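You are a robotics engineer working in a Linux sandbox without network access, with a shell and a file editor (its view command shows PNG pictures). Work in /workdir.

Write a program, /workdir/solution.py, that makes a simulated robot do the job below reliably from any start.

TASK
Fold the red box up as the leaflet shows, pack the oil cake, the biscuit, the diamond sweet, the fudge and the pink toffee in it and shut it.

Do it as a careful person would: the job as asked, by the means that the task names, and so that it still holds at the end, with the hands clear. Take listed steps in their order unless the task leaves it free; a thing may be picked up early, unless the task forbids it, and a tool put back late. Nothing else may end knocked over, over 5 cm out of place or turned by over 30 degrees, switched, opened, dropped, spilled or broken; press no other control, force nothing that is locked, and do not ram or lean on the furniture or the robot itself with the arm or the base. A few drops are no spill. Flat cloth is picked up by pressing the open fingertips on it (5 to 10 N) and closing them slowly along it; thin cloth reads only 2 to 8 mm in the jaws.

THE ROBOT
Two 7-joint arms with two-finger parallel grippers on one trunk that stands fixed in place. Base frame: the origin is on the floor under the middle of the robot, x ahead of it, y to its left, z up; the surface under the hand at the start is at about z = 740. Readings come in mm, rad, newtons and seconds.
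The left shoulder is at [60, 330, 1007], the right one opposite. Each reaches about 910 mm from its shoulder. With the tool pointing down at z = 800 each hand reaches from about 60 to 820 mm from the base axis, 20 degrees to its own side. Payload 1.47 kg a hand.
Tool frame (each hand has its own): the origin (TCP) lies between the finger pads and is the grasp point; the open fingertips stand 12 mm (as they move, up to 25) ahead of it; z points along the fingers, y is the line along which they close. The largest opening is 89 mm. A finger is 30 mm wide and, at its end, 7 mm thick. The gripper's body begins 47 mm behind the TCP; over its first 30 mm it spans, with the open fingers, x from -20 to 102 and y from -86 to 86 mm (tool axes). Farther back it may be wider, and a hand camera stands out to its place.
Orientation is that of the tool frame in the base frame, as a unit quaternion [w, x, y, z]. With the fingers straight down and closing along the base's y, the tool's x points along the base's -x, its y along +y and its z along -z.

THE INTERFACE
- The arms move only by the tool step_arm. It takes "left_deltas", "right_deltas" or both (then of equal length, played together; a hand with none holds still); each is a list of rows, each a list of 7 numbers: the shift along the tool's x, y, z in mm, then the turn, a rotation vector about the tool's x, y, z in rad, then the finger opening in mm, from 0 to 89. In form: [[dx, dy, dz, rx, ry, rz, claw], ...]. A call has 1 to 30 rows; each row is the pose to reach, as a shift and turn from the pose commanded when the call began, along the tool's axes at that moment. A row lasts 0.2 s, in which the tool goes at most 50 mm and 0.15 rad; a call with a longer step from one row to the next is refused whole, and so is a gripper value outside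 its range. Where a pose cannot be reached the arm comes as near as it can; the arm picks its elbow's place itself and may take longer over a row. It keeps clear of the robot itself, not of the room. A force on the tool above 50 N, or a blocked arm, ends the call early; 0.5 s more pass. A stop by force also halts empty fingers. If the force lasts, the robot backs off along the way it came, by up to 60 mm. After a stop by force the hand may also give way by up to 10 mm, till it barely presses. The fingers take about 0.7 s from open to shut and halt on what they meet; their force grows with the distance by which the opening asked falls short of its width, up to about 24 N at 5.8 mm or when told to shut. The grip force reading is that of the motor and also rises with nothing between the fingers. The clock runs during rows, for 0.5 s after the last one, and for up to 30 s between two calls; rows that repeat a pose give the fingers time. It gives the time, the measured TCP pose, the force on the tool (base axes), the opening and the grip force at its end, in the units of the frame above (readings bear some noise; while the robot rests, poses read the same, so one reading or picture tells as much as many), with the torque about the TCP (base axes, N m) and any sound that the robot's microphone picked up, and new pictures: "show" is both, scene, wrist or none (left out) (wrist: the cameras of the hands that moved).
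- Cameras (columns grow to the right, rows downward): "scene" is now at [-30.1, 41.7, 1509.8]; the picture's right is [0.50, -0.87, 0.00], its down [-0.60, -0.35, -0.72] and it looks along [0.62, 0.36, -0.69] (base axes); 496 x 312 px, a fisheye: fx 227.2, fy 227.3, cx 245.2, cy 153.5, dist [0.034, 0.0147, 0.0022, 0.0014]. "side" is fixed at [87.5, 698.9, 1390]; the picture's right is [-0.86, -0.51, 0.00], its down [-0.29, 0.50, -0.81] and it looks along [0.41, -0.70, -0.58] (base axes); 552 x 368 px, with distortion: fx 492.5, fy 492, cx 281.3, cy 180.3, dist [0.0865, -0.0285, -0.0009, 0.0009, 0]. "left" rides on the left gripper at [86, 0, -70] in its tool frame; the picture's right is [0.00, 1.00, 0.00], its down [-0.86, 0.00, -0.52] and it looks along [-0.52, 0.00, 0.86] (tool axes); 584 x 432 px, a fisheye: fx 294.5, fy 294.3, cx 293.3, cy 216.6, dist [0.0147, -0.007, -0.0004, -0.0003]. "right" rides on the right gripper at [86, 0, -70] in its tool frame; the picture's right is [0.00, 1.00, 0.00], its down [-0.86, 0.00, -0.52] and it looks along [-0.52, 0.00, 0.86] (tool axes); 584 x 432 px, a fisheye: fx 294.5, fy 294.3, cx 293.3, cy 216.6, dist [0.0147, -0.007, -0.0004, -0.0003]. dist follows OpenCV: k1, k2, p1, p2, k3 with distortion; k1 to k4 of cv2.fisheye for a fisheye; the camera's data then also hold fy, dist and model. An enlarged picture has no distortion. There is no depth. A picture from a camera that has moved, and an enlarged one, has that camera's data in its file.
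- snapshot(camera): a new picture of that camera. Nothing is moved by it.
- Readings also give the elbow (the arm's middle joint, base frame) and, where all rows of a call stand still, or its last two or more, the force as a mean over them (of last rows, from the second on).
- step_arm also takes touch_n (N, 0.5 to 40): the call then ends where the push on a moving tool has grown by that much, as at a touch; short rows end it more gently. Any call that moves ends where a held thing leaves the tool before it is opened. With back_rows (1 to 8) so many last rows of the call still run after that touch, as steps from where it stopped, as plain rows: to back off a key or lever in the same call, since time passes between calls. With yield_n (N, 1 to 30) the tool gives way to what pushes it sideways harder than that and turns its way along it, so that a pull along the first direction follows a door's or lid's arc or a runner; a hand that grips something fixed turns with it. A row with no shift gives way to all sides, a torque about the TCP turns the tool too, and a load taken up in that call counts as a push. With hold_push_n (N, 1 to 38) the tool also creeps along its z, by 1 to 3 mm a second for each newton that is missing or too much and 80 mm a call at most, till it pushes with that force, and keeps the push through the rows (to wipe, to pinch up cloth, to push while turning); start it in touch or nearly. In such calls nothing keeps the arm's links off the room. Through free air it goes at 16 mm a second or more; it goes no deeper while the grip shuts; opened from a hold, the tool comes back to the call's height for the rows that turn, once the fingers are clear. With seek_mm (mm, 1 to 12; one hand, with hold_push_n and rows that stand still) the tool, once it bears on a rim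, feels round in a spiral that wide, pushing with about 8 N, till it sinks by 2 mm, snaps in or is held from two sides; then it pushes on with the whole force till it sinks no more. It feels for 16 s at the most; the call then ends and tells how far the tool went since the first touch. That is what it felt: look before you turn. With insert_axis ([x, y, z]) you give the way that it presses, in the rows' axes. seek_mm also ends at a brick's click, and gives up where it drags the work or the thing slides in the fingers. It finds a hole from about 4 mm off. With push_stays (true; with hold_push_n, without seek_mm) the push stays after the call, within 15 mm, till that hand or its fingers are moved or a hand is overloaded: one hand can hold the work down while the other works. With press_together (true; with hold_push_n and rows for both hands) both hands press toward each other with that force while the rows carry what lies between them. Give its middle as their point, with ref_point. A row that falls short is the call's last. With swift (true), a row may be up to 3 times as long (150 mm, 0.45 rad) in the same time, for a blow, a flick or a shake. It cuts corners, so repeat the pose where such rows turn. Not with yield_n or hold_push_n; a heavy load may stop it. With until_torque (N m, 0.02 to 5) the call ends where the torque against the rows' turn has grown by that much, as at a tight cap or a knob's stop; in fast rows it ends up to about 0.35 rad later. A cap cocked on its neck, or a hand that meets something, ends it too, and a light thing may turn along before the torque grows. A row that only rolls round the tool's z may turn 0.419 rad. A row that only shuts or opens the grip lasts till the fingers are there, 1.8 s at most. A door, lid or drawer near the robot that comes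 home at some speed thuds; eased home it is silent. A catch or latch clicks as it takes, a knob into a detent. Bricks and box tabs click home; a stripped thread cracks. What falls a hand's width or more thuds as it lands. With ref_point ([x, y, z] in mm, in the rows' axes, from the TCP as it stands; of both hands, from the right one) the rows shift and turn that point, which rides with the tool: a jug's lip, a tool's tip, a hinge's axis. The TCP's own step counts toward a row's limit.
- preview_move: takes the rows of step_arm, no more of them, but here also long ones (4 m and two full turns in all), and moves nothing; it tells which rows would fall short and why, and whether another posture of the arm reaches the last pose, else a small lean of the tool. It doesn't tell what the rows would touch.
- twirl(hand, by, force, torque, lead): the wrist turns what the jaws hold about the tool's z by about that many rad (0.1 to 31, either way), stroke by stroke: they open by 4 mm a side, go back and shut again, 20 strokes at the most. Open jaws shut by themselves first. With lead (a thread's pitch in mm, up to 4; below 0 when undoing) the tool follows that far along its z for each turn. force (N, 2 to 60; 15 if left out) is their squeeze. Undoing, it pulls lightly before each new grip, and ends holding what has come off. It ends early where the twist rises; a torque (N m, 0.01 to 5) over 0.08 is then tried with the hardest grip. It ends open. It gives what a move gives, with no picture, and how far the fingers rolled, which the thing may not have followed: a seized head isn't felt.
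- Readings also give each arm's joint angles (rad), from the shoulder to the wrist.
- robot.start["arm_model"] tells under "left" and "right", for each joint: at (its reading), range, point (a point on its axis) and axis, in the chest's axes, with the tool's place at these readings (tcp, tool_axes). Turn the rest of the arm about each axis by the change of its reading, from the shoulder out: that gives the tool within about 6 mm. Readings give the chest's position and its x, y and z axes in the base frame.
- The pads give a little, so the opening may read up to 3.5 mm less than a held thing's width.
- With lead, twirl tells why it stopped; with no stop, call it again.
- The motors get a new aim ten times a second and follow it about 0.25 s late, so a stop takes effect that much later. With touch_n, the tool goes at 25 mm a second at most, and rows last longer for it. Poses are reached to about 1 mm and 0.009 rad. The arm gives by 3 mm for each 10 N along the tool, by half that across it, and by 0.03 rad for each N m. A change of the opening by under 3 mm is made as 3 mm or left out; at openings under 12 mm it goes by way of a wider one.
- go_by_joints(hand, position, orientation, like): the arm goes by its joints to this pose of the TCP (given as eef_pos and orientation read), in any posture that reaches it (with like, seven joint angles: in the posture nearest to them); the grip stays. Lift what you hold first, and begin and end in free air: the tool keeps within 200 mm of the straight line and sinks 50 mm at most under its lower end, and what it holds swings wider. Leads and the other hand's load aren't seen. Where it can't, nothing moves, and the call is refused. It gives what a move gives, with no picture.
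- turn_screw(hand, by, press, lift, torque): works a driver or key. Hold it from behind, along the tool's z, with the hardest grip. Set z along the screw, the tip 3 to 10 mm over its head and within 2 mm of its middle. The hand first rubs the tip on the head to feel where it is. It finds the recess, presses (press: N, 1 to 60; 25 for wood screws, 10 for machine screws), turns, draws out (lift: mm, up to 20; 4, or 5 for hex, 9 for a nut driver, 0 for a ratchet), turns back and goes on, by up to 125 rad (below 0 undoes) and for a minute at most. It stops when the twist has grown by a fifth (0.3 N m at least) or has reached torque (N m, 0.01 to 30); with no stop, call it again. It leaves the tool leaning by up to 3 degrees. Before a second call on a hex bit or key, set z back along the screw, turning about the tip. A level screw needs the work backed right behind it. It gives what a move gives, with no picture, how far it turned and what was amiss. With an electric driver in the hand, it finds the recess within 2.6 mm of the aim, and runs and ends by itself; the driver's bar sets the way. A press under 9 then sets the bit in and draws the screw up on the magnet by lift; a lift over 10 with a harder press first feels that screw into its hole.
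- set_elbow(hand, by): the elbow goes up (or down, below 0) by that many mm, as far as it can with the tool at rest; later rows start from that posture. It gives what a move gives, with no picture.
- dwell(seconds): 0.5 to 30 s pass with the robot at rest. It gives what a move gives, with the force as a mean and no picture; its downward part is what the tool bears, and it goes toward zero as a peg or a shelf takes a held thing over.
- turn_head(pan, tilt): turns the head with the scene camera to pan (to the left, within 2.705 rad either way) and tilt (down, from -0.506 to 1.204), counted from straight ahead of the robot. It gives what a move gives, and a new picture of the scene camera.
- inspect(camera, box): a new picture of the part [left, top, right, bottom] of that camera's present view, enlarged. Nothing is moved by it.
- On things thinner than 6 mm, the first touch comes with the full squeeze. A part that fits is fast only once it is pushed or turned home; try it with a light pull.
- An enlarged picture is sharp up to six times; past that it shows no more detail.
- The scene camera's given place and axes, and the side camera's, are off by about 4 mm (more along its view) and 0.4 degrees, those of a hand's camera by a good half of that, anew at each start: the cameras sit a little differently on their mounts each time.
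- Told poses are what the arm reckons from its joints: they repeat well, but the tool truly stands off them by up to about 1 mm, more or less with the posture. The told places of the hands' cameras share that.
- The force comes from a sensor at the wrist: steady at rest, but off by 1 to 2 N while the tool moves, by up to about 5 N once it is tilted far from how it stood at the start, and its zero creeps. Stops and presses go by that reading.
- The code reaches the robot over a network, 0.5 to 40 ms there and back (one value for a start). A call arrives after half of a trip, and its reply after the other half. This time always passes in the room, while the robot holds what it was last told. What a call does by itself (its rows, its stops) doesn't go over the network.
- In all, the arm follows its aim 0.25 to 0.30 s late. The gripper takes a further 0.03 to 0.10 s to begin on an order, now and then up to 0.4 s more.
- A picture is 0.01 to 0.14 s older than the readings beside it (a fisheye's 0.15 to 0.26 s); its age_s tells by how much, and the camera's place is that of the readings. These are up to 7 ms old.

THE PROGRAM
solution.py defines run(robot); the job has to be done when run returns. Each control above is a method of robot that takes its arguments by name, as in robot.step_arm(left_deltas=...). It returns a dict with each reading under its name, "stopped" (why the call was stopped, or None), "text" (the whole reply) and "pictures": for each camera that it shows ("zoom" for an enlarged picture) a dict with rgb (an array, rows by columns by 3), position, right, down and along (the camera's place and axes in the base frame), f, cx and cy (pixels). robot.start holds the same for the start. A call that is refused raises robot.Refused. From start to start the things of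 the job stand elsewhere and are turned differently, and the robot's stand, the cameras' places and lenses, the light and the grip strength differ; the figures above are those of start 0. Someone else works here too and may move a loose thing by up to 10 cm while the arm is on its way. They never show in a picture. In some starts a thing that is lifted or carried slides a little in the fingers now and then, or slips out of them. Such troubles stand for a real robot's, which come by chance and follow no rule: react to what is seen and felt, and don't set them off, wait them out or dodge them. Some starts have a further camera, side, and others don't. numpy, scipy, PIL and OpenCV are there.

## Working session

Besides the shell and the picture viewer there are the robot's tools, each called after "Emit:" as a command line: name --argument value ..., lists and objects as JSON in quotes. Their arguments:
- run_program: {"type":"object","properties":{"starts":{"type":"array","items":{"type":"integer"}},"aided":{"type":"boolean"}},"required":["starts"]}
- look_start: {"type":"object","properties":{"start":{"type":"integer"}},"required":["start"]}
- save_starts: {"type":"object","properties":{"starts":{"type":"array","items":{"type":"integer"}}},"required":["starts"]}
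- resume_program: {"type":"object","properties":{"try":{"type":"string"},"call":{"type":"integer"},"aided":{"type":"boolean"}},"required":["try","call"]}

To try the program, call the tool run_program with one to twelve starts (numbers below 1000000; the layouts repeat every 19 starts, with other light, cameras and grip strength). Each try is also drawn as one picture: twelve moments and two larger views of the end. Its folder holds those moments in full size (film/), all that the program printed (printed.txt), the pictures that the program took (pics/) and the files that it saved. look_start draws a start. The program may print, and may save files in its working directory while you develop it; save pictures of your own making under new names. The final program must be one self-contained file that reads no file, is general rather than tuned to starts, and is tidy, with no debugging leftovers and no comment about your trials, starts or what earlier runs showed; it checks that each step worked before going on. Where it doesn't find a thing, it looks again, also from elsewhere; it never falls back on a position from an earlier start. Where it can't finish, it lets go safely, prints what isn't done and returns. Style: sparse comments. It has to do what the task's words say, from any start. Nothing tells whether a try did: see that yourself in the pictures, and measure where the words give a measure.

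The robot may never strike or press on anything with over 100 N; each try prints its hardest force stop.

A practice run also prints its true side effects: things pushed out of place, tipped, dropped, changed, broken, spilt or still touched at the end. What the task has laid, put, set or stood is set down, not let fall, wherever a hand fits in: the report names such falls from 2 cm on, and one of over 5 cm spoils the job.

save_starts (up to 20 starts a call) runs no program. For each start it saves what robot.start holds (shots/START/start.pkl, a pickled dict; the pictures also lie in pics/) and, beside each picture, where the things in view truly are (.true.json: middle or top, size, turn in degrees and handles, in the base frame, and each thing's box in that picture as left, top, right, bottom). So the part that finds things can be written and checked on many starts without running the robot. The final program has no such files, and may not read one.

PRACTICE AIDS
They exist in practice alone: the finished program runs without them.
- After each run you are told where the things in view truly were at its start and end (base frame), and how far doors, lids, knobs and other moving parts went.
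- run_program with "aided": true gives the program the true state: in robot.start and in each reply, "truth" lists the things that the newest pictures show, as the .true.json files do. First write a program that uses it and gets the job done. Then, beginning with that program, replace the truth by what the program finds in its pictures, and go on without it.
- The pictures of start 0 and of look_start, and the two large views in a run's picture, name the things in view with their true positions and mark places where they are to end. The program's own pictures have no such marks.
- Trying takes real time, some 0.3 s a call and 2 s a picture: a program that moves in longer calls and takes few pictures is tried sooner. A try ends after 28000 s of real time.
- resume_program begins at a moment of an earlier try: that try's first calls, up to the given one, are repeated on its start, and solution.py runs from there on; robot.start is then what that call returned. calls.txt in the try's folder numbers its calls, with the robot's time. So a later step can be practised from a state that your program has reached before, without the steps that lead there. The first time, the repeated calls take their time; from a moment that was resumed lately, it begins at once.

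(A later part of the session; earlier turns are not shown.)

```bash
cd /workdir; cat src/6_job.py; cat src/7_run.py; cat dev/spy.py
```

```text
# ---------------------------------------------------------------- the job

class Job(Arms):
    def __init__(self, robot):
        super().__init__(robot)
        self.place, self.folds, self.ground = vec(480, -150, 180), {}, None
        self.board, self.sweets = None, {}

    def world(self, pose):
        return placed(pose[0], self.place), rz(self.place[2]) @ pose[1], pose[2]

    def do(self, **paths):
        self.play({hand: [self.world(pose) for pose in path] for hand, path in paths.items()})

    def slide(self, route, poses):
        """Moves the box over the table by hands that keep these poses on it."""
        paths = {hand: [] for hand in poses}
        for self.place in [*route, route[-1]]:
            for hand, pose in poses.items():
                paths[hand].append(self.world(pose))
        self.play(paths, 12)

    def feel(self, hand, pose, force):
        return self.touch(hand, self.world(pose), force)

    def tip(self, hand, x=0):
        return unplaced(self.fingertip(hand, x), self.place)

    def attempt(self, what, step, *args):
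        for _ in range(5):
            try:
                if step(*args):
                    return
            except Stopped:
                self.let_go()
                self.look()
        raise Unfinished(f'could not {what}')

    def let_go(self):
        """Sets down a sweet that is held, opens both hands a little and takes them up and away."""
        for hand in ('right', 'left'):
            with suppress(Stopped, self.robot.Refused):
                self.aim[hand] = (*self.pose(hand), self.aim[hand][2])
                if hand == 'left' and self.has_sweet():
                    self.touch(hand, raised(self.aim[hand], -100), 1.5)
                free = (*self.aim[hand][:2], min(self.width(hand) + 10, 89))
                self.play({hand: [free] * 3 + [withdrawn(free, 50), raised(withdrawn(free, 50), 70)]}, 20)

    # ------------------------------------------------------------ looking

    def stand_aside(self):
        self.swing('left', (vec(300, 480, 1050), rz(90) @ DOWN, 89))
        self.swing('right', (vec(280, -520, 1050), FACING, 89))

    def find_card(self):
        self.stand_aside()
        for pan, tilt in ((-0.2, 0.95), (-0.7, 0.9), (0.4, 0.9)):
            self.reply = self.robot.turn_head(pan=pan, tilt=tilt)
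            pic = self.picture('scene')
            place = match_card(pic, self.folds, self.place)
            if place is not None:
                self.place = place
                self.ground = self.ground or Ground(pic, place)
                return
        raise Unfinished('the red box was not found')

    def calibrate(self, hand):
        """Finds how a hand's camera sits on its mount, from four views of the flat blank."""
        sign, pics = 1 if hand == 'right' else -1, []
        middle = placed(vec(0, 90 * sign, 270), self.place)
        self.stand_aside()
        for x, y, azimuth in ((-130, 60, 120), (50, 60, 120), (50, -30, 10), (-20, -130, -100)):
            way = middle + vec(x, sign * y, 0) - SHOULDERS[hand]
            position = SHOULDERS[hand] + way * min(1, 600 / np.linalg.norm(way))
            position[0] = min(position[0], 540)
            pose = position, rz(sign * azimuth - 180) @ DOWN, 89
            self.play({hand: [pose] * 3})
            pics.append(self.picture(hand))
        self.stand_aside()
        place, _, mount, share = fit_card(pics, self.place, self.folds, calibrate=True)
        if share > 0.6:
            self.ground.corner += np.clip(place[:2] - self.place[:2], -10, 10)
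            self.place, self.mounts[hand] = place, mount
        else:
            self.find_card()
        return share > 0.6

    def park(self):
        paths = {}
        for hand, y in (('left', -170), ('right', 200)):
            position, rot, opening = self.aim[hand]
            position, rot = unplaced(position, self.place), rz(-self.place[2]) @ rot
            position[2] = max(position[2], 110)
            azimuth = bearing(rot[:, 0]) if hand == 'left' else 90
            paths[hand] = [(position, rot, opening)] + [(vec(0, y, 200), rz(azimuth - 90) @ ACROSS, 89)] * 3
        self.do(**paths)

    def turn_left(self, azimuth):
        """Turns the parked left hand, so that its camera stands at this azimuth of the box frame."""
        pose = self.world((vec(0, -170, 200), rz(azimuth - 90) @ ACROSS, 89))
        if abs(wrap(bearing(pose[1][:, 0]) - bearing(self.aim['left'][1][:, 0]))) > 30 or self.is_twisted('left'):
            self.swing('left', pose)

    def overview(self):
        if not self.folds.get('back'):
            self.park()
            return self.picture('right')
        if not np.allclose(self.aim['right'][0], self.world(AWAY)[0], atol=30):
            here = unplaced(self.aim['right'][0], self.place)
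            self.do(right=[(vec(here[0], max(here[1], 330), 300), AWAY[1], 89), AWAY])
        return self.view(placed(vec(66, 40, 0), self.place), self.place[2] + 180, 260)

    def look(self, options=None, loose=()):
        """Finds the box anew, with the folds named in options at one of the angles given there."""
        for _ in range(2):
            pics = [self.overview()]
            folds = guess_folds(pics, self.place, self.folds, options or {})
            place, folds, _, share = fit_card(pics, self.place, folds, loose)
            if share > 0.5:
                self.place, self.folds = place, folds
                return
            self.find_card()
        raise Unfinished('the red box does not look as it should')

    # ------------------------------------------------------------ the tray

    def arrange(self):
        """Strokes the blank along with both hands' fingertips, to where both hands can work on it."""
        press = {'left': tip_at(vec(0, -100, 0), rx(12) @ ACROSS, 0, x=-15), 'right': tip_at(vec(0, 190, 0), ACROSS, 0)}
        spots, goal = np.array([pose[0] for pose in press.values()]), self.ground.best(FOLDING)
        for _ in range(14):
            now, best = self.ground.cost(FOLDING, np.array([self.place, goal]))
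            if now < best + 20:
                return
            start, route = self.place, self.ground.route(self.place, goal)
            travel = [np.linalg.norm(placed(spots, place) - placed(spots, start), axis=1).max() for place in route]
            route = route[:max(2, np.searchsorted(np.maximum.accumulate(travel), 100))]
            self.do(**{hand: [raised(pose, z) for z in (40, 15, 7, 4, 2, 0)] for hand, pose in press.items()})
            self.slide(start + (route - start) * OVERSTROKE, press)
            self.do(**{hand: [raised(pose, z) for z in (5, 30)] for hand, pose in press.items()})
            self.place = start + (route[-1] - start) * 0.9
            self.look()
        raise Unfinished('could not slide the blank into reach')

    @contextmanager
    def holding(self, hand, pose, pushes=(9, 17, 24, 28)):
        """Presses the box's floor down, in stages that each take out the sideways load."""
        if not self.feel(hand, raised(pose, -8), 2):
            raise Stopped("the box's floor was not felt")
        strain = self.pose(hand)[1][:, 2] * pushes[-1] * 0.8
        for push in pushes:
            sideways = self.force(hand) * (1, 1, 0)
            strain += sideways
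            self.sync(hand)
            position, rot, opening = self.aim[hand]
            self.play({hand: [(position + sideways * t, rot, opening) for t in (0.5, 1, 1, 1, 1)]},
                      hold_push_n=push, push_stays=True)
        try:
            yield
        finally:
            self.sync(hand)
            here = self.aim[hand]
            self.aim[hand] = (here[0] + strain, *here[1:])
            self.play({hand: [(here[0] + strain / 2, *here[1:])] + [raised(here, z) for z in (0, 8, 20, 20)]})
            self.sync(hand)

    def bite(self, hand, azimuth, edge, force):
        """Slides a pad along the table into a flap's edge till it grips; gives the pad's x and z, or None."""
        def pad(x, z):
            return at_wall(azimuth, [finger(x, z, 6, 40, 1)])[0]

        idle, outward = self.force(hand), rz(self.place[2] + azimuth)[:, 0]
        self.feel(hand, pad(edge + 8, -5), 1.5)
        x, z = edge - 4.5, self.tip(hand)[2] - 3.6
        if z > 1.5:
            return None
        self.do(**{hand: [pad(edge + d, z) for d in (6, 3, -0.5, -4.5, -4.5, -4.5)]})
        for _ in range(3):
            missing = force - (self.force(hand) - idle) @ outward
            if abs(missing) < 1:
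                break
            x -= np.clip(missing / 1.4, -3, 5)
            self.do(**{hand: [pad(x, z)] * 3})
        return (x, z) if (self.force(hand) - idle) @ outward > force / 2 else None

    def lift_side(self, hand, azimuth):
        """Opens a side by the friction of a pad on its edge, far enough for a finger to get under it."""
        def pad(x, z):
            return at_wall(azimuth, [finger(81.5 + x, z, 6, 40, 1)])[0]

        def felt():
            return rz(-azimuth) @ self.tip(hand) + vec(20.8 - 81.5, 0, -2)

        def arc(angles):
            self.do(**{hand: [pad(radius * c, z + 1.5 * min(1, s * 10) + (radius + 3) * s)
                              for c, s in zip(*cos_sin([*angles, angles[-1]]))]})

        grip = self.bite(hand, azimuth, 131.5, 12.5)
        if not grip:
            return False
        error = felt()[0] - 49
        self.place[:2] += rz(self.place[2] + azimuth)[:2, 0] * error
        radius, z = grip[0] - error - 81.5, grip[1]
        arc(np.linspace(4, 32, 8))
        arc(np.linspace(32, 84 - bearing(felt()[::2]), 7)[1:])
        self.do(**{hand: [pad(30, 38.5), pad(38, 39), pad(57, 36)]})
        return True

    def fold_side(self, side):
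        worker, helper, azimuth = ('left', 'right', 0) if side > 0 else ('right', 'left', 180)
        name, hold = ('side', side), holder(side, -20 * side, 0, 0)
        start = at_wall(azimuth, [finger(139.5, 5, 6, 40, 1)])[0]
        flat = self.folds.get(name, 0) < 12
        self.turn_left(90 * side)
        self.do(**{helper: [raised(hold, 60), raised(hold, 4)], worker: [raised(start, 90)] + [start] * 2 * flat})
        with self.holding(helper, hold):
            if not flat or self.lift_side(worker, azimuth):
                self.do(**{worker: at_wall(azimuth, crease_path())})
                self.folds.update({name: 88, ('ear', side, 1): -17, ('ear', side, -1): -17})
            self.do(**{worker: [raised(start, 90)]})
        self.look({name: range(0, 101, 10)}, [name])
        return self.folds[name] > 80

    def fold_ear(self, side, end):
        worker, helper = ('right', 'left')[::end]
        name, hold, path = ('ear', side, end), holder(-end, -20 * side, -30 * end, 60), ear_path(side, end)
        self.turn_left(-90 * end)
        self.do(**{helper: [raised(hold, 70), raised(hold, 4)], worker: path[:2]})
        with self.holding(helper, hold, (9, 17, 24)):
            self.do(**{worker: path[2:]})
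        self.folds[name], before = 82, self.place
        self.look({name: (-20, 0, 20, 40)}, [('side', 1), ('side', -1)])
        return self.folds[name] > 60 and (np.abs(self.place - before) < (6, 6, 3)).all()

    def lift_front(self):
        hold, start = holder(1, 0, 35, 50), at_wall(-90, [finger(194, 5, 6, 40, 1)])[0]
        self.turn_left(180)
        self.do(right=[raised(hold, 70), raised(hold, 4)], left=[raised(start, 90), start, start])
        with self.holding('right', hold):
            grip = self.bite('left', -90, 186, 10)
            for path in scoop_path(*grip) if grip else [[raised(start, 90)]]:
                self.do(left=at_wall(-90, path))
        self.folds.update(front=21 * bool(grip), top=5, inner=5)
        self.look({'front': range(0, 41, 10)}, ['front'])
        return self.folds['front'] > 10

    def roll_front(self):
        hold, path = holder(1, 0, 35, 50), at_wall(-90, roll_path())
        self.turn_left(180)
        self.do(right=[raised(hold, 70), raised(hold, 4)], left=[raised(path[0], 80), path[0]])
        with self.holding('right', hold):
            self.do(left=path)
            home = any(self.pinch_home(out) for out in (4, 6, 8))
            self.do(left=[wall(8, 12)] * 2 + [wall(z, 70, out=-22) for z in (8, 8, 8, 90)])
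            home = home and self.lock_tabs()
        if home:
            self.folds.update(dict.fromkeys(['front', 'top', 'inner', ('side', 1), ('side', -1)], 90))
        self.look(None if home else dict.fromkeys(('front', 'top', 'inner'), range(0, 91, 10)))
        return home

    def pinch_home(self, out):
        """Lifts the inner wall a little as the jaws close on it, for its tabs scrape over the floor."""
        self.do(left=[wall(9, 0, out=2)] * 2 + [wall(11, 0, out=out)] * 3 + [wall(8, 0, out=1)] * 2)
        return 7 < self.width('left') < 13

    def lock_tabs(self):
        """Presses the front wall's top down, which snaps the inner wall's tabs into their slots."""
        self.do(left=[wall(90, 0), wall(70, 0), wall(62, 0)])
        if not self.feel('left', wall(45, 0), 3):
            self.do(left=[wall(80, 0)])
            return False
        self.do(left=[wall(z, 0) for z in (50, 46, 42, 38) for _ in range(4)])
        height = self.tip('left')[2]
        self.do(left=[wall(60, 0), wall(80, 0)])
        return 49 < height < 54.5

    def fold_tray(self):
        self.find_card()
        self.attempt('see the blank clearly', self.calibrate, 'right')
        self.look()
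        self.arrange()
        self.attempt('see the blank clearly', self.calibrate, 'left')
        self.look()
        for side in (1, -1):
            self.attempt('fold a side up', self.fold_side, side)
        for end in (1, -1):
            for side in (-1, 1):
                self.attempt('fold an ear in', self.fold_ear, side, end)
        self.attempt('lift the front flap', self.lift_front)
        self.attempt('roll the front wall over', self.roll_front)

    # ------------------------------------------------------------ the lid

    def grip_wall(self):
        self.fly(self.world(wall(80, 40)))
        self.do(left=[wall(12, 40), wall(12, 0), wall(12, 0)])
        return 7 < self.width('left') < 13

    def release_wall(self):
        self.do(left=[wall(12, 30)] * 3 + [wall(90, 30)])

    def tip_tray(self, tilts, **others):
        self.do(left=[wall(12, 0, tilt) for tilt in tilts], **others)

    def take_flap(self, name):
        """Grips a wing or the tuck flap and raises the lid by it; a lid that lies low is tipped up first."""
        back, angle = self.folds.get('back', 0), self.folds.get(name, 0)
        tilt = (30 - back) * (back < 27)
        opening, back = (60, back) if tilt else (89, max(back + 5, 35))
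        start = flap(name, angle, opening, floor=tilt, back=back)
        self.do(right=[raised(withdrawn(start, 100), 60)])
        if tilt:
            self.tip_tray(np.linspace(0, tilt, 8))
        self.do(right=[withdrawn(start, 80), start] + [flap(name, angle, 0, floor=tilt, back=back)] * 2)
< truncated lines 315-357 >
...lf):
        """Tips the tray to get under the lid, and creases the back wall so that the lid stays up."""
        start = pusher(30, floor=25, back=8)
        self.do(right=[raised(withdrawn(start, 70), 40)])
        self.tip_tray(np.linspace(0, 25, 7), right=[withdrawn(start, 70)])
        self.do(right=[start, pusher(15, floor=25, back=13), pusher(floor=25, back=13)])
        tilts = np.linspace(25, 0, 6)
        self.tip_tray(tilts, right=[pusher(floor=tilt, back=45 - 1.28 * tilt) for tilt in tilts])
        self.do(right=[pusher(back=back, lid=lid) for back, lid in [*np.linspace((45, 0), (90, 15), 10), *[(90, 15)] * 15]])
        self.do(right=[pusher(gap, back=back, lid=lid) for gap, back, lid in np.linspace((0, 90, 15), (15, 40, 5), 7)])
        self.do(right=[withdrawn(pusher(35, back=40), 70)])
        self.folds['back'] = 40

    def fold_lid(self):
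        flaps = [('wing', 1), ('wing', -1), 'tuck']
        if self.grip_wall():
            self.slide(np.linspace(self.place, self.ground.best(PACKING), 6), {'left': wall(12, 0)})
            self.do(right=[(vec(60, 300, 280), flap(('wing', 1), 0, 60, back=80)[1], 60)])
            if all(self.folds.get(('wing', side), 0) > 60 or self.fold_wing(side) for side in (1, -1)) and self.fold_tuck():
                self.crease_wings()
                self.raise_lid()
        self.release_wall()
        self.look({'back': range(0, 71, 10), **dict.fromkeys(flaps, (0, 20, 40))}, ['back'])
        return all(self.folds.get(name, 0) > least for name, least in zip(flaps, (80, 80, 50)))

    # ------------------------------------------------------------ the sweets

    def has_sweet(self):
        return self.width('left') > 14 and self.reply['left_grasp_force'] > 1.2

    def in_box(self, name):
        """The sweet's outline in the box frame."""
        return unplaced(lifted(footprint(name, self.sweets[name]), 0), self.place)[:, :2]

    def view(self, point, azimuth, z=190):
        self.fly(vantage(point, azimuth, z))
        return self.picture('left')

    def find_sweets(self):
        for point in (vec(560, 150), vec(450, 300), vec(700, 100), vec(450, 0)):
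            self.board = find_board(self.view(point, 200, 280), point)
            if self.board is not None:
                self.sweets = dict.fromkeys(SWEETS, self.board)
                return
        raise Unfinished('the board with the sweets was not found')

    def seek(self, pic, name, near):
        """Tells whether the picture shows the sweet about there, and notes its place."""
        base = 3 if beyond(unplaced(np.r_[near[:2], 0], self.place)[:2], WALLS) < 0 else BOARD_TOP
        place, score = find_sweet(pic, SWEETS[name], near, base)
        if score > 0.33:
            self.sweets[name] = place
        return score > 0.33

    def spot(self, name):
        """Looks for a sweet where it was last, from other sides, and then all along the way to the box."""
        last = self.sweets[name]
        views = [(last, 0), (last, -70), (last, 70)] + [(point, 0) for point in np.linspace(self.place, self.board, 4)]
        while views:
            point, turn = views.pop(0)
            near_box = np.linalg.norm(point[:2] - self.place[:2]) < 130
            pic = self.view(point, (self.place[2] + 200 if near_box else 270) + turn)
            if not self.seek(pic, name, point):
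                continue
            for other, place in self.sweets.items():
                if other != name and np.linalg.norm(place[:2] - point[:2]) < 130:
                    self.seek(pic, other, place)
            if np.linalg.norm(self.sweets[name][:2] - point[:2]) < 45 or len(views) < 2:
                return
            views[0] = (self.sweets[name], turn)
        raise Unfinished(f'the {name} was not found')

    def squeeze(self, sweet):
        """Closes the jaws by steps till they hold the sweet lightly."""
        position, rot, _ = self.aim['left']
        for opening in sweet.grips:
            self.play({'left': [(position, rot, opening + gap) for gap in (5, 5, 0, 0)]})
            if self.reply['left_grasp_force'] > 2.8:
                break
        return self.has_sweet()

    def pick(self, sweet, place, lean, opening):
        self.fly(grasp(place, lean, CARRY, opening))
        self.play({'left': [grasp(place, lean, 45, opening)]})
        self.touch('left', grasp(place, lean, -3, opening), 2, 2.5)
        z, held = self.fingertip('left')[2] - TABLE + 2.5, False
        if z < 18:
            around = (*grasp(place, lean, z, sweet.grips[0])[:2], opening)
            self.play({'left': [around] * 2})
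            held = self.squeeze(sweet)
            if not held:
                self.play({'left': [around] * 3})
        self.play({'left': [grasp(place, lean, height, self.aim['left'][2]) for height in (z + 3, z + 12, CARRY)]}, 25)
        return held

    def put(self, name, place, lean):
        """Sets the sweet down by touch; keeps it if it would stand higher than the box's walls."""
        sweet, opening = SWEETS[name], self.aim['left'][2]
        self.fly(grasp(place, lean, CARRY, opening))
        if self.has_sweet():
            self.sweets[name] = place
        self.touch('left', grasp(place, lean, 0, opening), 1.5, 2)
        if self.fingertip('left')[2] - TABLE + sweet.height < 48:
            opening = np.ptp(sweet.outline[:, 1]) + 7
            self.play({'left': [(*raised(self.aim['left'], 0.7)[:2], opening)] * 4})
        self.play({'left': [grasp(place, lean, CARRY, opening)]}, 15)
        return not self.has_sweet()

    def is_packed(self, name):
        self.spot(name)
        return beyond(self.in_box(name), INSIDE).max() < 3

    def pack(self, name):
        if self.is_packed(name):
            return True
        sweet, others = SWEETS[name], [other for other in SWEETS if other != name]
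        place, lean, opening = best_grasp(sweet, self.sweets[name], [footprint(n, self.sweets[n]) for n in others], self.place)
        if not self.pick(sweet, place, lean, opening):
            return False
        slot = free_slot(sweet, [self.in_box(other) for other in others])
        slot = np.r_[placed(np.r_[slot[:2], 0], self.place)[:2], slot[2] + self.place[2]]
        if not self.put(name, slot, lean) and not self.put(name, place, lean):
            raise Stopped(f'there was no room for the {name}')
        self.look(loose=['back'])
        return self.is_packed(name)

    # ------------------------------------------------------------ shutting

    def push(self, **paths):
        """Tells whether the hands got through their paths without meeting resistance."""
        return not self.play({hand: [*map(self.world, path)] for hand, path in paths.items()}, 5, touch_n=10)

    def swing_lid(self, start, end):
        return self.push(right=[pusher(back=back, lid=lid) for back, lid in np.linspace(start, end, 8)])

    def tuck_in(self):
        """Leads the tuck flap down behind the front wall, against which it then springs and holds the lid."""
        self.do(right=[clasp(62, 262 - 52 * t, 89 * t, 70) for t in np.linspace(0, 1, 10)] + [clasp(62)] * 2)
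        around = [guide(-80, 68), guide(-112, 80), guide(-125, 112, 35), guide(-105, 138, 40)]
        self.do(left=around + [tucker(62, tuck) for tuck in np.linspace(30, 122, 12)])
        lids = np.linspace(62, 81, 12)
        if not self.push(left=map(tucker, lids), right=map(clasp, lids)):
            return False
        self.do(left=[guide(-80, 65), guide(-100, 77)])
        return self.push(right=map(clasp, np.linspace(81, 92, 6)))

    def shut(self):
        back, lid = self.folds['back'], self.folds.get('lid', 0)
        start, upright = pusher(35, back=back, lid=lid), (90, max(lid, 35))
        self.fly(self.world(guide(-110, 130)))
        self.do(left=[guide(-76, 80), guide(-76, 63)], right=[raised(withdrawn(start, 70), 40), withdrawn(start, 70), start])
        if self.feel('left', guide(-76, 45), 2):
            self.do(left=[raised(guide(-76, self.tip('left', -15)[2]), -4)] * 2, right=[pusher(back=back, lid=lid)])
            if self.swing_lid((back, lid), upright) and self.swing_lid(upright, (90, 62)) and self.tuck_in():
                self.robot.dwell(seconds=8)
                self.folds.update(back=90, lid=90)
        self.play({'right': [withdrawn(self.aim['right'], distance) for distance in (10, 40, 160)]}, 15)
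        self.do(left=[guide(-100, 77), guide(-152, 157)])
        self.look({'back': range(30, 91, 10), 'lid': range(0, 91, 10)}, ['back', 'lid'])
        return self.folds['back'] + self.folds['lid'] > 168
def run(robot):
    job = Job(robot)
    steps = [('fold the tray', job.fold_tray),
             ('fold the lid', lambda: job.attempt("fold the lid's flaps", job.fold_lid)),
             ('find the sweets', job.find_sweets),
             *[(f'pack the {name}', lambda name=name: job.attempt(f'pack the {name}', job.pack, name)) for name in SWEETS],
             ('shut the box', lambda: job.attempt('shut the lid', job.shut))]
    try:
        while steps:
            steps[0][1]()
            steps.pop(0)
    except (Unfinished, robot.Refused) as trouble:
        job.let_go()
        print(f'Gave up: {trouble}. Not done: ' + ', '.join(what for what, _ in steps))


# ======== practice harness (not part of the program)
import sys as _sys, pickle as _pk, traceback as _tb, time as _tm
np.set_printoptions(suppress=True, linewidth=200, precision=1)
_log = open('log.txt', 'w')
def note(*a): _log.write(' '.join(str(x) for x in a) + '\n'); _log.flush()
_pics = []
def _short(n): return ''.join(w[0] for w in n.split()[2:]).upper()
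class Spy:
    def __init__(s, robot):
        s.robot, s.start, s.n, s.T, s.job, s.last = robot, robot.start, 0, {}, None, {}
        s.Refused = robot.Refused
        for t in robot.start.get('truth') or []: s.T[t['name']] = t
    def __getattr__(s, name):
        def call(**k):
            s.n += 1; f = _sys._getframe(1); where = []
            while f:
                if f.f_code.co_name not in ('play', 'do', 'call', '<genexpr>', '<listcomp>', 'attempt', '__enter__', '__exit__', 'feel') and 'self' in f.f_locals and isinstance(f.f_locals['self'], Arms):
                    where.append(f.f_code.co_name); s.job = f.f_locals['self']
                f = f.f_back
            try: r = getattr(s.robot, name)(**k)
            except Exception as e: note(f'[{s.n}] REFUSED', name, where, e); raise
            seen = r.get('truth') or []
            for t in seen: s.T[t['name']] = t
            out = f"[{s.n}] {r.get('time', '')} {'<'.join(where[:2])} {name if name != 'step_arm' else ''}"
            if name == 'snapshot':
                _pics.append(dict(n=s.n, cam=k['camera'], where=where, pic=r['pictures'][k['camera']], truth={t['name']: t for t in seen}, all=dict(s.T), place=np.array(s.job.place), folds=dict(s.job.folds), mounts=dict(s.job.mounts)))
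            for h in ('left', 'right'):
                if h + '_deltas' in k or k.get('hand') == h:
                    F = np.array(r.get(h + '_mean force', r[h + '_force'])); q = np.degrees(r[h + '_joint angles']).round().astype(int)
                    out += f" |{h[0]} F={(F @ rz(s.job.place[2])).round(1)} w={r[h + '_gripper_width']}"
                    if r[h + '_grasp_force'] > 1 and r[h + '_gripper_width'] > 12: out += f" gf={r[h + '_grasp_force']}"
                    if h + '_deltas' in k and not r['stopped'] and 'hold_push_n' not in k:
                        p, R, _ = s.job.aim[h]; e = np.array(r[h + '_eef_pos']) - p - R @ k[h + '_deltas'][-1][:3]
                        if np.linalg.norm(e) > 2 + np.linalg.norm(F) * .8: out += f' ERR={e.round(1)}'
                        w_, x_, y_, z_ = r[h + '_orientation']; er = Rotation.from_matrix(Rotation.from_quat([x_, y_, z_, w_]).as_matrix() @ (R @ spin(np.degrees(k[h + '_deltas'][-1][3:6]))).T).as_rotvec() * 1000
                        if np.linalg.norm(er) > 10 and np.linalg.norm(F) < 1.5: out += f' ERRrot={er.round()}'
                    if name != 'step_arm' or abs(q[0]) > 160 or abs(q[2]) > 160 or abs(q[4]) > 100 or abs(q[6]) > 168 or q[3] > 170: out += f' q={q}'
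            if r.get('heard'): out += f" HEARD {r['heard']}"
            if r.get('stopped') and 'as much as was asked' not in r['stopped']: out += ' left-tool' if 'left the tool' in r['stopped'] else ' STOP ' + r['stopped'][:160]
            odd = [l for l in r['text'].split('\n') if l and not re.match(r'stops so far|(left|right)_|(left|right) joints allow|time|chest|head|stopped|heard|truth|pictures|age', l)]
            if odd and name == 'step_arm': out += ' ODD ' + ' / '.join(odd)[:260]
            for t in seen:
                if 'now' in t and abs(t['now'] - s.last.get(t['name'], 0)) > 2.5: out += f" {_short(t['name'])}={t['now']:.0f}"; s.last[t['name']] = t['now']
                elif 'centre' in t and 'now' not in t and np.linalg.norm(np.subtract(t['centre'], s.last.setdefault(t['name'], t['centre']))) > 6 and t['name'] not in ('cotton wick', 'oil cup'):
                    out += f" <{t['name']} {t['centre']} {t.get('yaw')} {t.get('tilt')}>"; s.last[t['name']] = t['centre']
            note(out)
            return r
        return call
def _watch(cls, name):
    f = getattr(cls, name)
    def g(self, *a, **k):
        r = f(self, *a, **k); r_ = np.round(r, 1) if isinstance(r, tuple) else r; b = self.robot.T.get('red box'); e = ''
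        if b and name in ('look', 'calibrate'): e = f"err={np.r_[(self.place[:2] - b['centre'][:2]) @ rz(b['yaw'])[:2, :2], wrap(self.place[2] - b['yaw'])]}"
        note('   ==', name, a if name not in ('look', 'pick') else '', '->', r_, self.place, e, {(n if isinstance(n, str) else n[0] + str(n[1:])).replace(' ', ''): round(float(v)) for n, v in self.folds.items() if name == 'look' and a and n in [*(a[0] or ()), *(a[1] if len(a) > 1 else ())]} or '', _share[-1:] if name in ('look', 'calibrate') else '')
        return r
    setattr(cls, name, g)
_share = []; _fit = fit_card
def fit_card(*a, **k):
    r = _fit(*a, **k); _share.append(round(float(r[-1]), 2)); return r
for _n in ('look', 'calibrate', 'arrange', 'bite', 'fold_side', 'fold_ear', 'roll_front', 'lock_tabs', 'fold_wing', 'fold_tuck', 'lift_front', 'raise_lid', 'pick', 'put', 'pack', 'shut', 'grip_wall', 'spot', 'fold_lid', 'let_go'):
    if hasattr(Job, _n): _watch(Job, _n)
_find = find_sweet
def find_sweet(pic, sweet, near, base):
    p, s = _find(pic, sweet, near, base); n = [k for k, v in SWEETS.items() if v is sweet][0]; t = _spy[0].T.get(n)
    note('      see', n, p, round(s, 2), '' if not t else f"err={p[:2] - t['centre'][:2]} {wrap(p[2] - t['yaw'] + 33.2 * (n == 'diamond sweet'), 0, sweet.period) * (sweet.period > 45):.0f}")
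    return p, s
_spy = []
_run = run
def run(robot):
    t0 = _tm.time()
    _spy.append(Spy(robot))
    try: _run(_spy[0])
    except Exception: note(_tb.format_exc())
    finally:
        note('real', round(_tm.time() - t0))
        if _pics and _pics[0]['truth']: _pk.dump(_pics, open('data.pkl', 'wb'))
```

```bash
cd /workdir; sed -n 310,360p src/6_job.py; cat src/2_vision.py
```

```text
        start = flap(name, angle, opening, floor=tilt, back=back)
        self.do(right=[raised(withdrawn(start, 100), 60)])
        if tilt:
            self.tip_tray(np.linspace(0, tilt, 8))
        self.do(right=[withdrawn(start, 80), start] + [flap(name, angle, 0, floor=tilt, back=back)] * 2)
        held = 1.5 < self.width('right') < 6
        if not held:
            self.do(right=[start, start, withdrawn(start, 80)])
        if tilt:
            steps = np.linspace(0, 1, 7)
            follow = [flap(name, angle, 0, floor=tilt * (1 - t), back=back + (50 - back) * t) for t in steps]
            self.tip_tray(tilt * (1 - steps), **{'right': follow} if held else {})
        return held

    def fold_wing(self, side):
        name = ('wing', side)
        if not self.take_flap(name):
            return False
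        back, angle = 50 if side > 0 else 45, self.folds.get(name, 0)
        if self.folds.get('back', 0) < 27:
            self.do(right=[flap(name, angle, 0, back=a) for a in [*range(50, 90, 7), *[90] * 12, *range(85, 50, -7)]])
            self.folds['back'] = 32
        self.do(right=[flap(name, a, 4, back=back) for a in [angle] * 3 + [*np.linspace(angle, 90, 12)]])
        self.do(right=[flap(name, a, 0, back=back) for a in [90, 90, *np.linspace(90, 132, 8), *[132] * 8]])
        held = self.width('right') > 1.5
        free = flap(name, 75, 40, back=back)
        self.do(right=[flap(name, a, 4, back=back) for a in np.linspace(132, 75, 7)] + [free, free, withdrawn(free, 90)])
        self.folds[name] = 72 * held
        return held

    def fold_tuck(self):
        if not self.take_flap('tuck'):
            return False
        angles = [*np.linspace(self.folds.get('tuck', 0), 105, 11), *[105] * 25]
        self.do(right=[flap('tuck', a, 0, back=np.interp(a, (0, 60, 105), (35, 25, 5))) for a in angles])
        held = self.width('right') > 1.5
        free = flap('tuck', 62, 50, back=15)
        self.do(right=[flap('tuck', *a[:2], back=a[2]) for a in np.linspace((100, 0, 6), (62, 0, 15), 6)]
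                + [free, free, withdrawn(free, 70)])
        self.folds.update(tuck=60 * held, back=13)
        return held

    def crease_wings(self):
        """The wings only slip in past the side walls if they lean a little inward."""
        self.do(right=[(vec(0, 260, 200), ACROSS, 0)] + wing_path(1) + wing_path(-1) + [(vec(0, 330, 200), DOWN, 0)])
        self.folds.update({('wing', 1): 92, ('wing', -1): 92})

    def raise_lid(self):
        """Tips the tray to get under the lid, and creases the back wall so that the lid stays up."""
        start = pusher(30, floor=25, back=8)
        self.do(right=[raised(withdrawn(start, 70), 40)])
# ---------------------------------------------------------------- pictures

def remounted(pic, mount):
    """The picture, with its camera shifted and turned along the camera's own axes."""
    axes = np.array([pic['right'], pic['down'], pic['along']])
    return {**pic, 'eye': pic['position'] + mount[:3] @ axes, 'axes': spin(mount[3:]).T @ axes}


def project(pic, points):
    q = (points - pic['eye']) @ pic['axes'].T
    r = np.hypot(q[..., 0], q[..., 1]) + 1e-9
    t = np.minimum(np.arctan2(r, q[..., 2]), 1.6)
    t = t * (1 + sum(k * t ** (2 * i + 2) for i, k in enumerate(pic['dist'])))
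    return q[..., :2] * (t / r)[..., None] * vec(pic['f'], pic['fy']) + vec(pic['cx'], pic['cy'])


def sample(image, pixels, outside=0):
    pixels = np.float32(pixels)
    return cv2.remap(np.float32(image), pixels[..., 0], pixels[..., 1], cv2.INTER_LINEAR, borderValue=outside)


class TopView:
    """A picture as it falls on a level plane; rows run along y, columns along x."""

    def __init__(self, pic, middle, half, cell, height=0):
        self.eye, self.cell, self.height = pic['eye'], cell, height
        steps = np.arange(-half, half + cell, cell, float)
        self.cells = np.stack(np.meshgrid(steps + middle[0], steps + middle[1]), -1)
        self.rgb = sample(pic['rgb'], project(pic, np.insert(self.cells, 2, TABLE + height, 2)))

    def cover(self, shapes, place, corner=None, size=None):
        """Mask of the cells that convex shapes at this place hide."""
        mask = np.zeros(size or self.cells.shape[:2], np.float32)
        corner = self.cells[0, 0] if corner is None else corner
        for shape in shapes:
            rays = placed(shape, place) - self.eye
            flat = self.eye[:2] + rays[:, :2] * (TABLE + self.height - self.eye[2]) / rays[:, 2:]
            cv2.fillConvexPoly(mask, cv2.convexHull(np.int32((flat - corner) / self.cell * 8)), 1, shift=3)
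        return mask

    def match(self, votes, shapes, near, radius, yaws, halo=0):
        """The place at which the shapes cover the best votes, and their mean vote there less that of a halo."""
        half = round(radius / self.cell)
        votes = np.pad(np.float32(votes), half, 'edge' if halo else 'constant')
        best = (None, -np.inf)
        for yaw in yaws:
            mask = self.cover(shapes, (*near[:2], yaw), near[:2] - half * self.cell, (2 * half + 1,) * 2)
            ring = cv2.dilate(mask, np.ones((3, 3)), iterations=round(halo / self.cell)) - mask
            weights = mask / mask.sum() - 1.6 * ring / max(ring.sum(), 1)
            _, score, _, (u, v) = cv2.minMaxLoc(cv2.matchTemplate(votes, weights, cv2.TM_CCORR))
            if score > best[1]:
                best = (vec(*self.cells[v, u], yaw), score)
        return best


def is_red(rgb):
    r, g, b = np.moveaxis(np.float32(rgb), -1, 0)
    return (r > 1.9 * g + 4) & (r > 1.9 * b) & (g < 1.4 * b + 8) & (r > 25)


def card_votes(rgb):
    return np.where(is_red(rgb), 1.0, -1.0 * (rgb[..., 1] > 60))


def match_card(pic, folds, near):
    view = TopView(pic, near, 600, 5)
    place, score = view.match(card_votes(view.rgb), card_shapes(folds), near, 350, range(20, 380, 3))
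    return place if score > 0.3 else None


def card_mask(pic, place, folds):
    mask = np.zeros(pic['rgb'].shape[:2], np.float32)
    for name, (points, _) in RIMS.items():
        for face in (0, 3):
            pixels = project(pic, placed(folded(name, lifted(points, face), folds), place))
            cv2.fillPoly(mask, [np.int32(pixels * 8)], 1, shift=3)
    return mask


def guess_folds(pics, place, folds, options):
    """Of the angles that each fold may have, the one that explains the red best; the expected one in doubt."""
    votes, folds = [card_votes(pic['rgb']) for pic in pics], dict(folds)

    def agreement(trial):
        return sum((card_mask(pic, place, trial) * vote).sum() for pic, vote in zip(pics, votes))

    for name, angles in options.items():
        scores = [agreement({**folds, name: a}) for a in angles]
        if max(scores) > agreement(folds) + 80 * len(pics):
            folds[name] = angles[np.argmax(scores)]
    return folds


def silhouette(pic, place, folds):
    """Per panel, the points of its outline that stand out against the background, their pixels and normals."""
    mask, found = card_mask(pic, place, folds), {}
    for name, (points, normals) in RIMS.items():
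        def pixels(flat, face):
            return project(pic, placed(folded(name, lifted(flat, face), folds), place))
        at = pixels(points, 3)
        out = (pixels(points + normals[:, ::-1] * vec(-1, 1), 3) - at)[:, ::-1] * vec(-1, 1)
        out *= np.sign((out * (pixels(points + normals, 3) - at)).sum(1, keepdims=True) + 1e-9)
        out /= np.linalg.norm(out, axis=1, keepdims=True)
        rot, shift = frame(name, folds)
        face = 3.0 * ((unplaced(pic['eye'], place) - shift) @ rot[:, 2] > 1.5)
        at = pixels(points, face)
        clear = sample(mask, at[:, None] + out[:, None] * vec(4, 7, 10)[:, None], 1).max(1) < 0.5
        if clear.any():
            found[name] = lifted(points, face)[clear], at[clear], out[clear]
    return found


def find_edges(pic, at, out, span):
    """How far along each normal the red card gives way to something lighter; nan where it doesn't."""
    steps = np.arange(-span - 3, span + 3.1, 0.5)
    rgb = sample(pic['rgb'], at[:, None] + out[:, None] * steps[:, None])
    tint = rgb[..., 0] - rgb[..., 1]
    inner, outer = rgb[:, :-12], rgb[:, 12:]
    valid = is_red(inner) & ~is_red(outer) & (outer[..., 1] > 1.4 * inner[..., 1])
    drop = (tint[:, 4:-8] - tint[:, 8:-4]) * valid
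    rows, best = np.arange(len(at))[:, None], drop.argmax(1)
    near = best[:, None] + np.arange(12)
    slope = np.maximum(tint[rows, near] - tint[rows, near + 1], 0) ** 2 + 1e-6
    return np.where(drop.max(1) > 8, (slope * (steps[near] + 0.25)).sum(1) / slope.sum(1), np.nan)


def fit_card(pics, place, folds, loose=(), calibrate=False):
    """Fits the card's place, the loose folds and, if asked, the camera's mount to the card's edges.

    Also gives the share of the expected silhouette that was found where it belongs.
    """
    def unpack(x):
        views = [remounted(pic, x[-6:]) for pic in pics] if calibrate else pics
        return views, x[:3], {**folds, **dict(zip(loose, x[3:]))}

    def misses(x):
        views, where, angles = unpack(x)
        errors = []
        for i, parts, target, out in seen:
            points = np.vstack([folded(name, part[0], angles) for name, part in parts.items()])
            errors.append(((project(views[i], placed(points, where)) - target) * out).sum(1))
        return np.concatenate(errors)

    first = x = np.r_[place, [folds.get(name, 0) for name in loose], np.zeros(6 * calibrate)]
    doubt = np.r_[30, 30, 10, [15] * len(loose), [2, 2, 3, 0.3, 0.3, 0.3] * calibrate]
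    for span in (20, 10, 4, 3):
        views, where, angles = unpack(x)
        seen = []
        for i, pic in enumerate(views):
            parts = silhouette(pic, where, angles)
            if parts:
                at, out = (np.vstack([part[k] for part in parts.values()]) for k in (1, 2))
                seen.append((i, parts, at + out * find_edges(pic, at, out, span)[:, None], out))
        if not seen:
            return place, folds, np.zeros(6), 0
        x = least_squares(lambda v: np.r_[np.nan_to_num(misses(v)), (v - first) / doubt], x,
                          loss='cauchy', f_scale=span / 4, x_scale=doubt, max_nfev=12).x
    return *unpack(x)[1:], x[-6:] if calibrate else np.zeros(6), np.mean(np.abs(misses(x)) < 2)


def tones(rgb):
    r, g, b = np.moveaxis(np.log(rgb + 5.0), -1, 0)
    return np.stack([r - g, b - g, g], -1)


def table_tone(pic):
    seen = tones(pic['rgb'][::4, ::4]).reshape(-1, 3)
    pale = (np.abs(seen[:, :2] - (0.1, -0.15)) < 0.22).all(1) & (seen[:, 2] > 4.3)
    return np.median(seen[pale] if pale.any() else seen, 0)


def find_board(pic, near):
    view = TopView(pic, near, 350, 4, BOARD_TOP)
    red, blue, _ = np.moveaxis(tones(view.rgb) - table_tone(pic), -1, 0)
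    place, score = view.match((red < -0.2) & (blue < -0.2), [lifted(BOARD, BOARD_TOP)], near, 170, range(0, 180, 6), 16)
    return place if score > 0.4 else None


def likeness(seen, tone, tolerance):
    return 1 / (1 + (((seen - tone) / tolerance) ** 2).sum(2) ** 2 / 9)


def find_sweet(pic, sweet, near, base):
    """The sweet's place on ground of this height, and how well it fits there."""
    shape = np.vstack([lifted(sweet.outline, base + z) for z in sweet.band])
    pic, place = {**pic, 'rgb': pic['rgb'][:240]}, near  # the fingers fill the rows below
    for half, cell, step in ((150, 2, 12), (50, 0.8, 3)):
        view = TopView(pic, place, half, cell, base + 10)
        seen = tones(cv2.GaussianBlur(view.rgb, (0, 0), 0.7)) - table_tone(pic)
        table, card = likeness(seen, (0, 0, -0.2), (0.03, 0.03, 0.4)), likeness(seen, (0.86, 0, -1.3), (0.13, 0.1, 1.5))
        votes = np.max([likeness(seen, *shade) for shade in sweet.shades], 0) * (1 - table) * (1 - card)
        place, score = view.match(votes, [shape], place, 50, range(0, sweet.period, step) if sweet.period > 45 else [0], 10)
    return place, score
```

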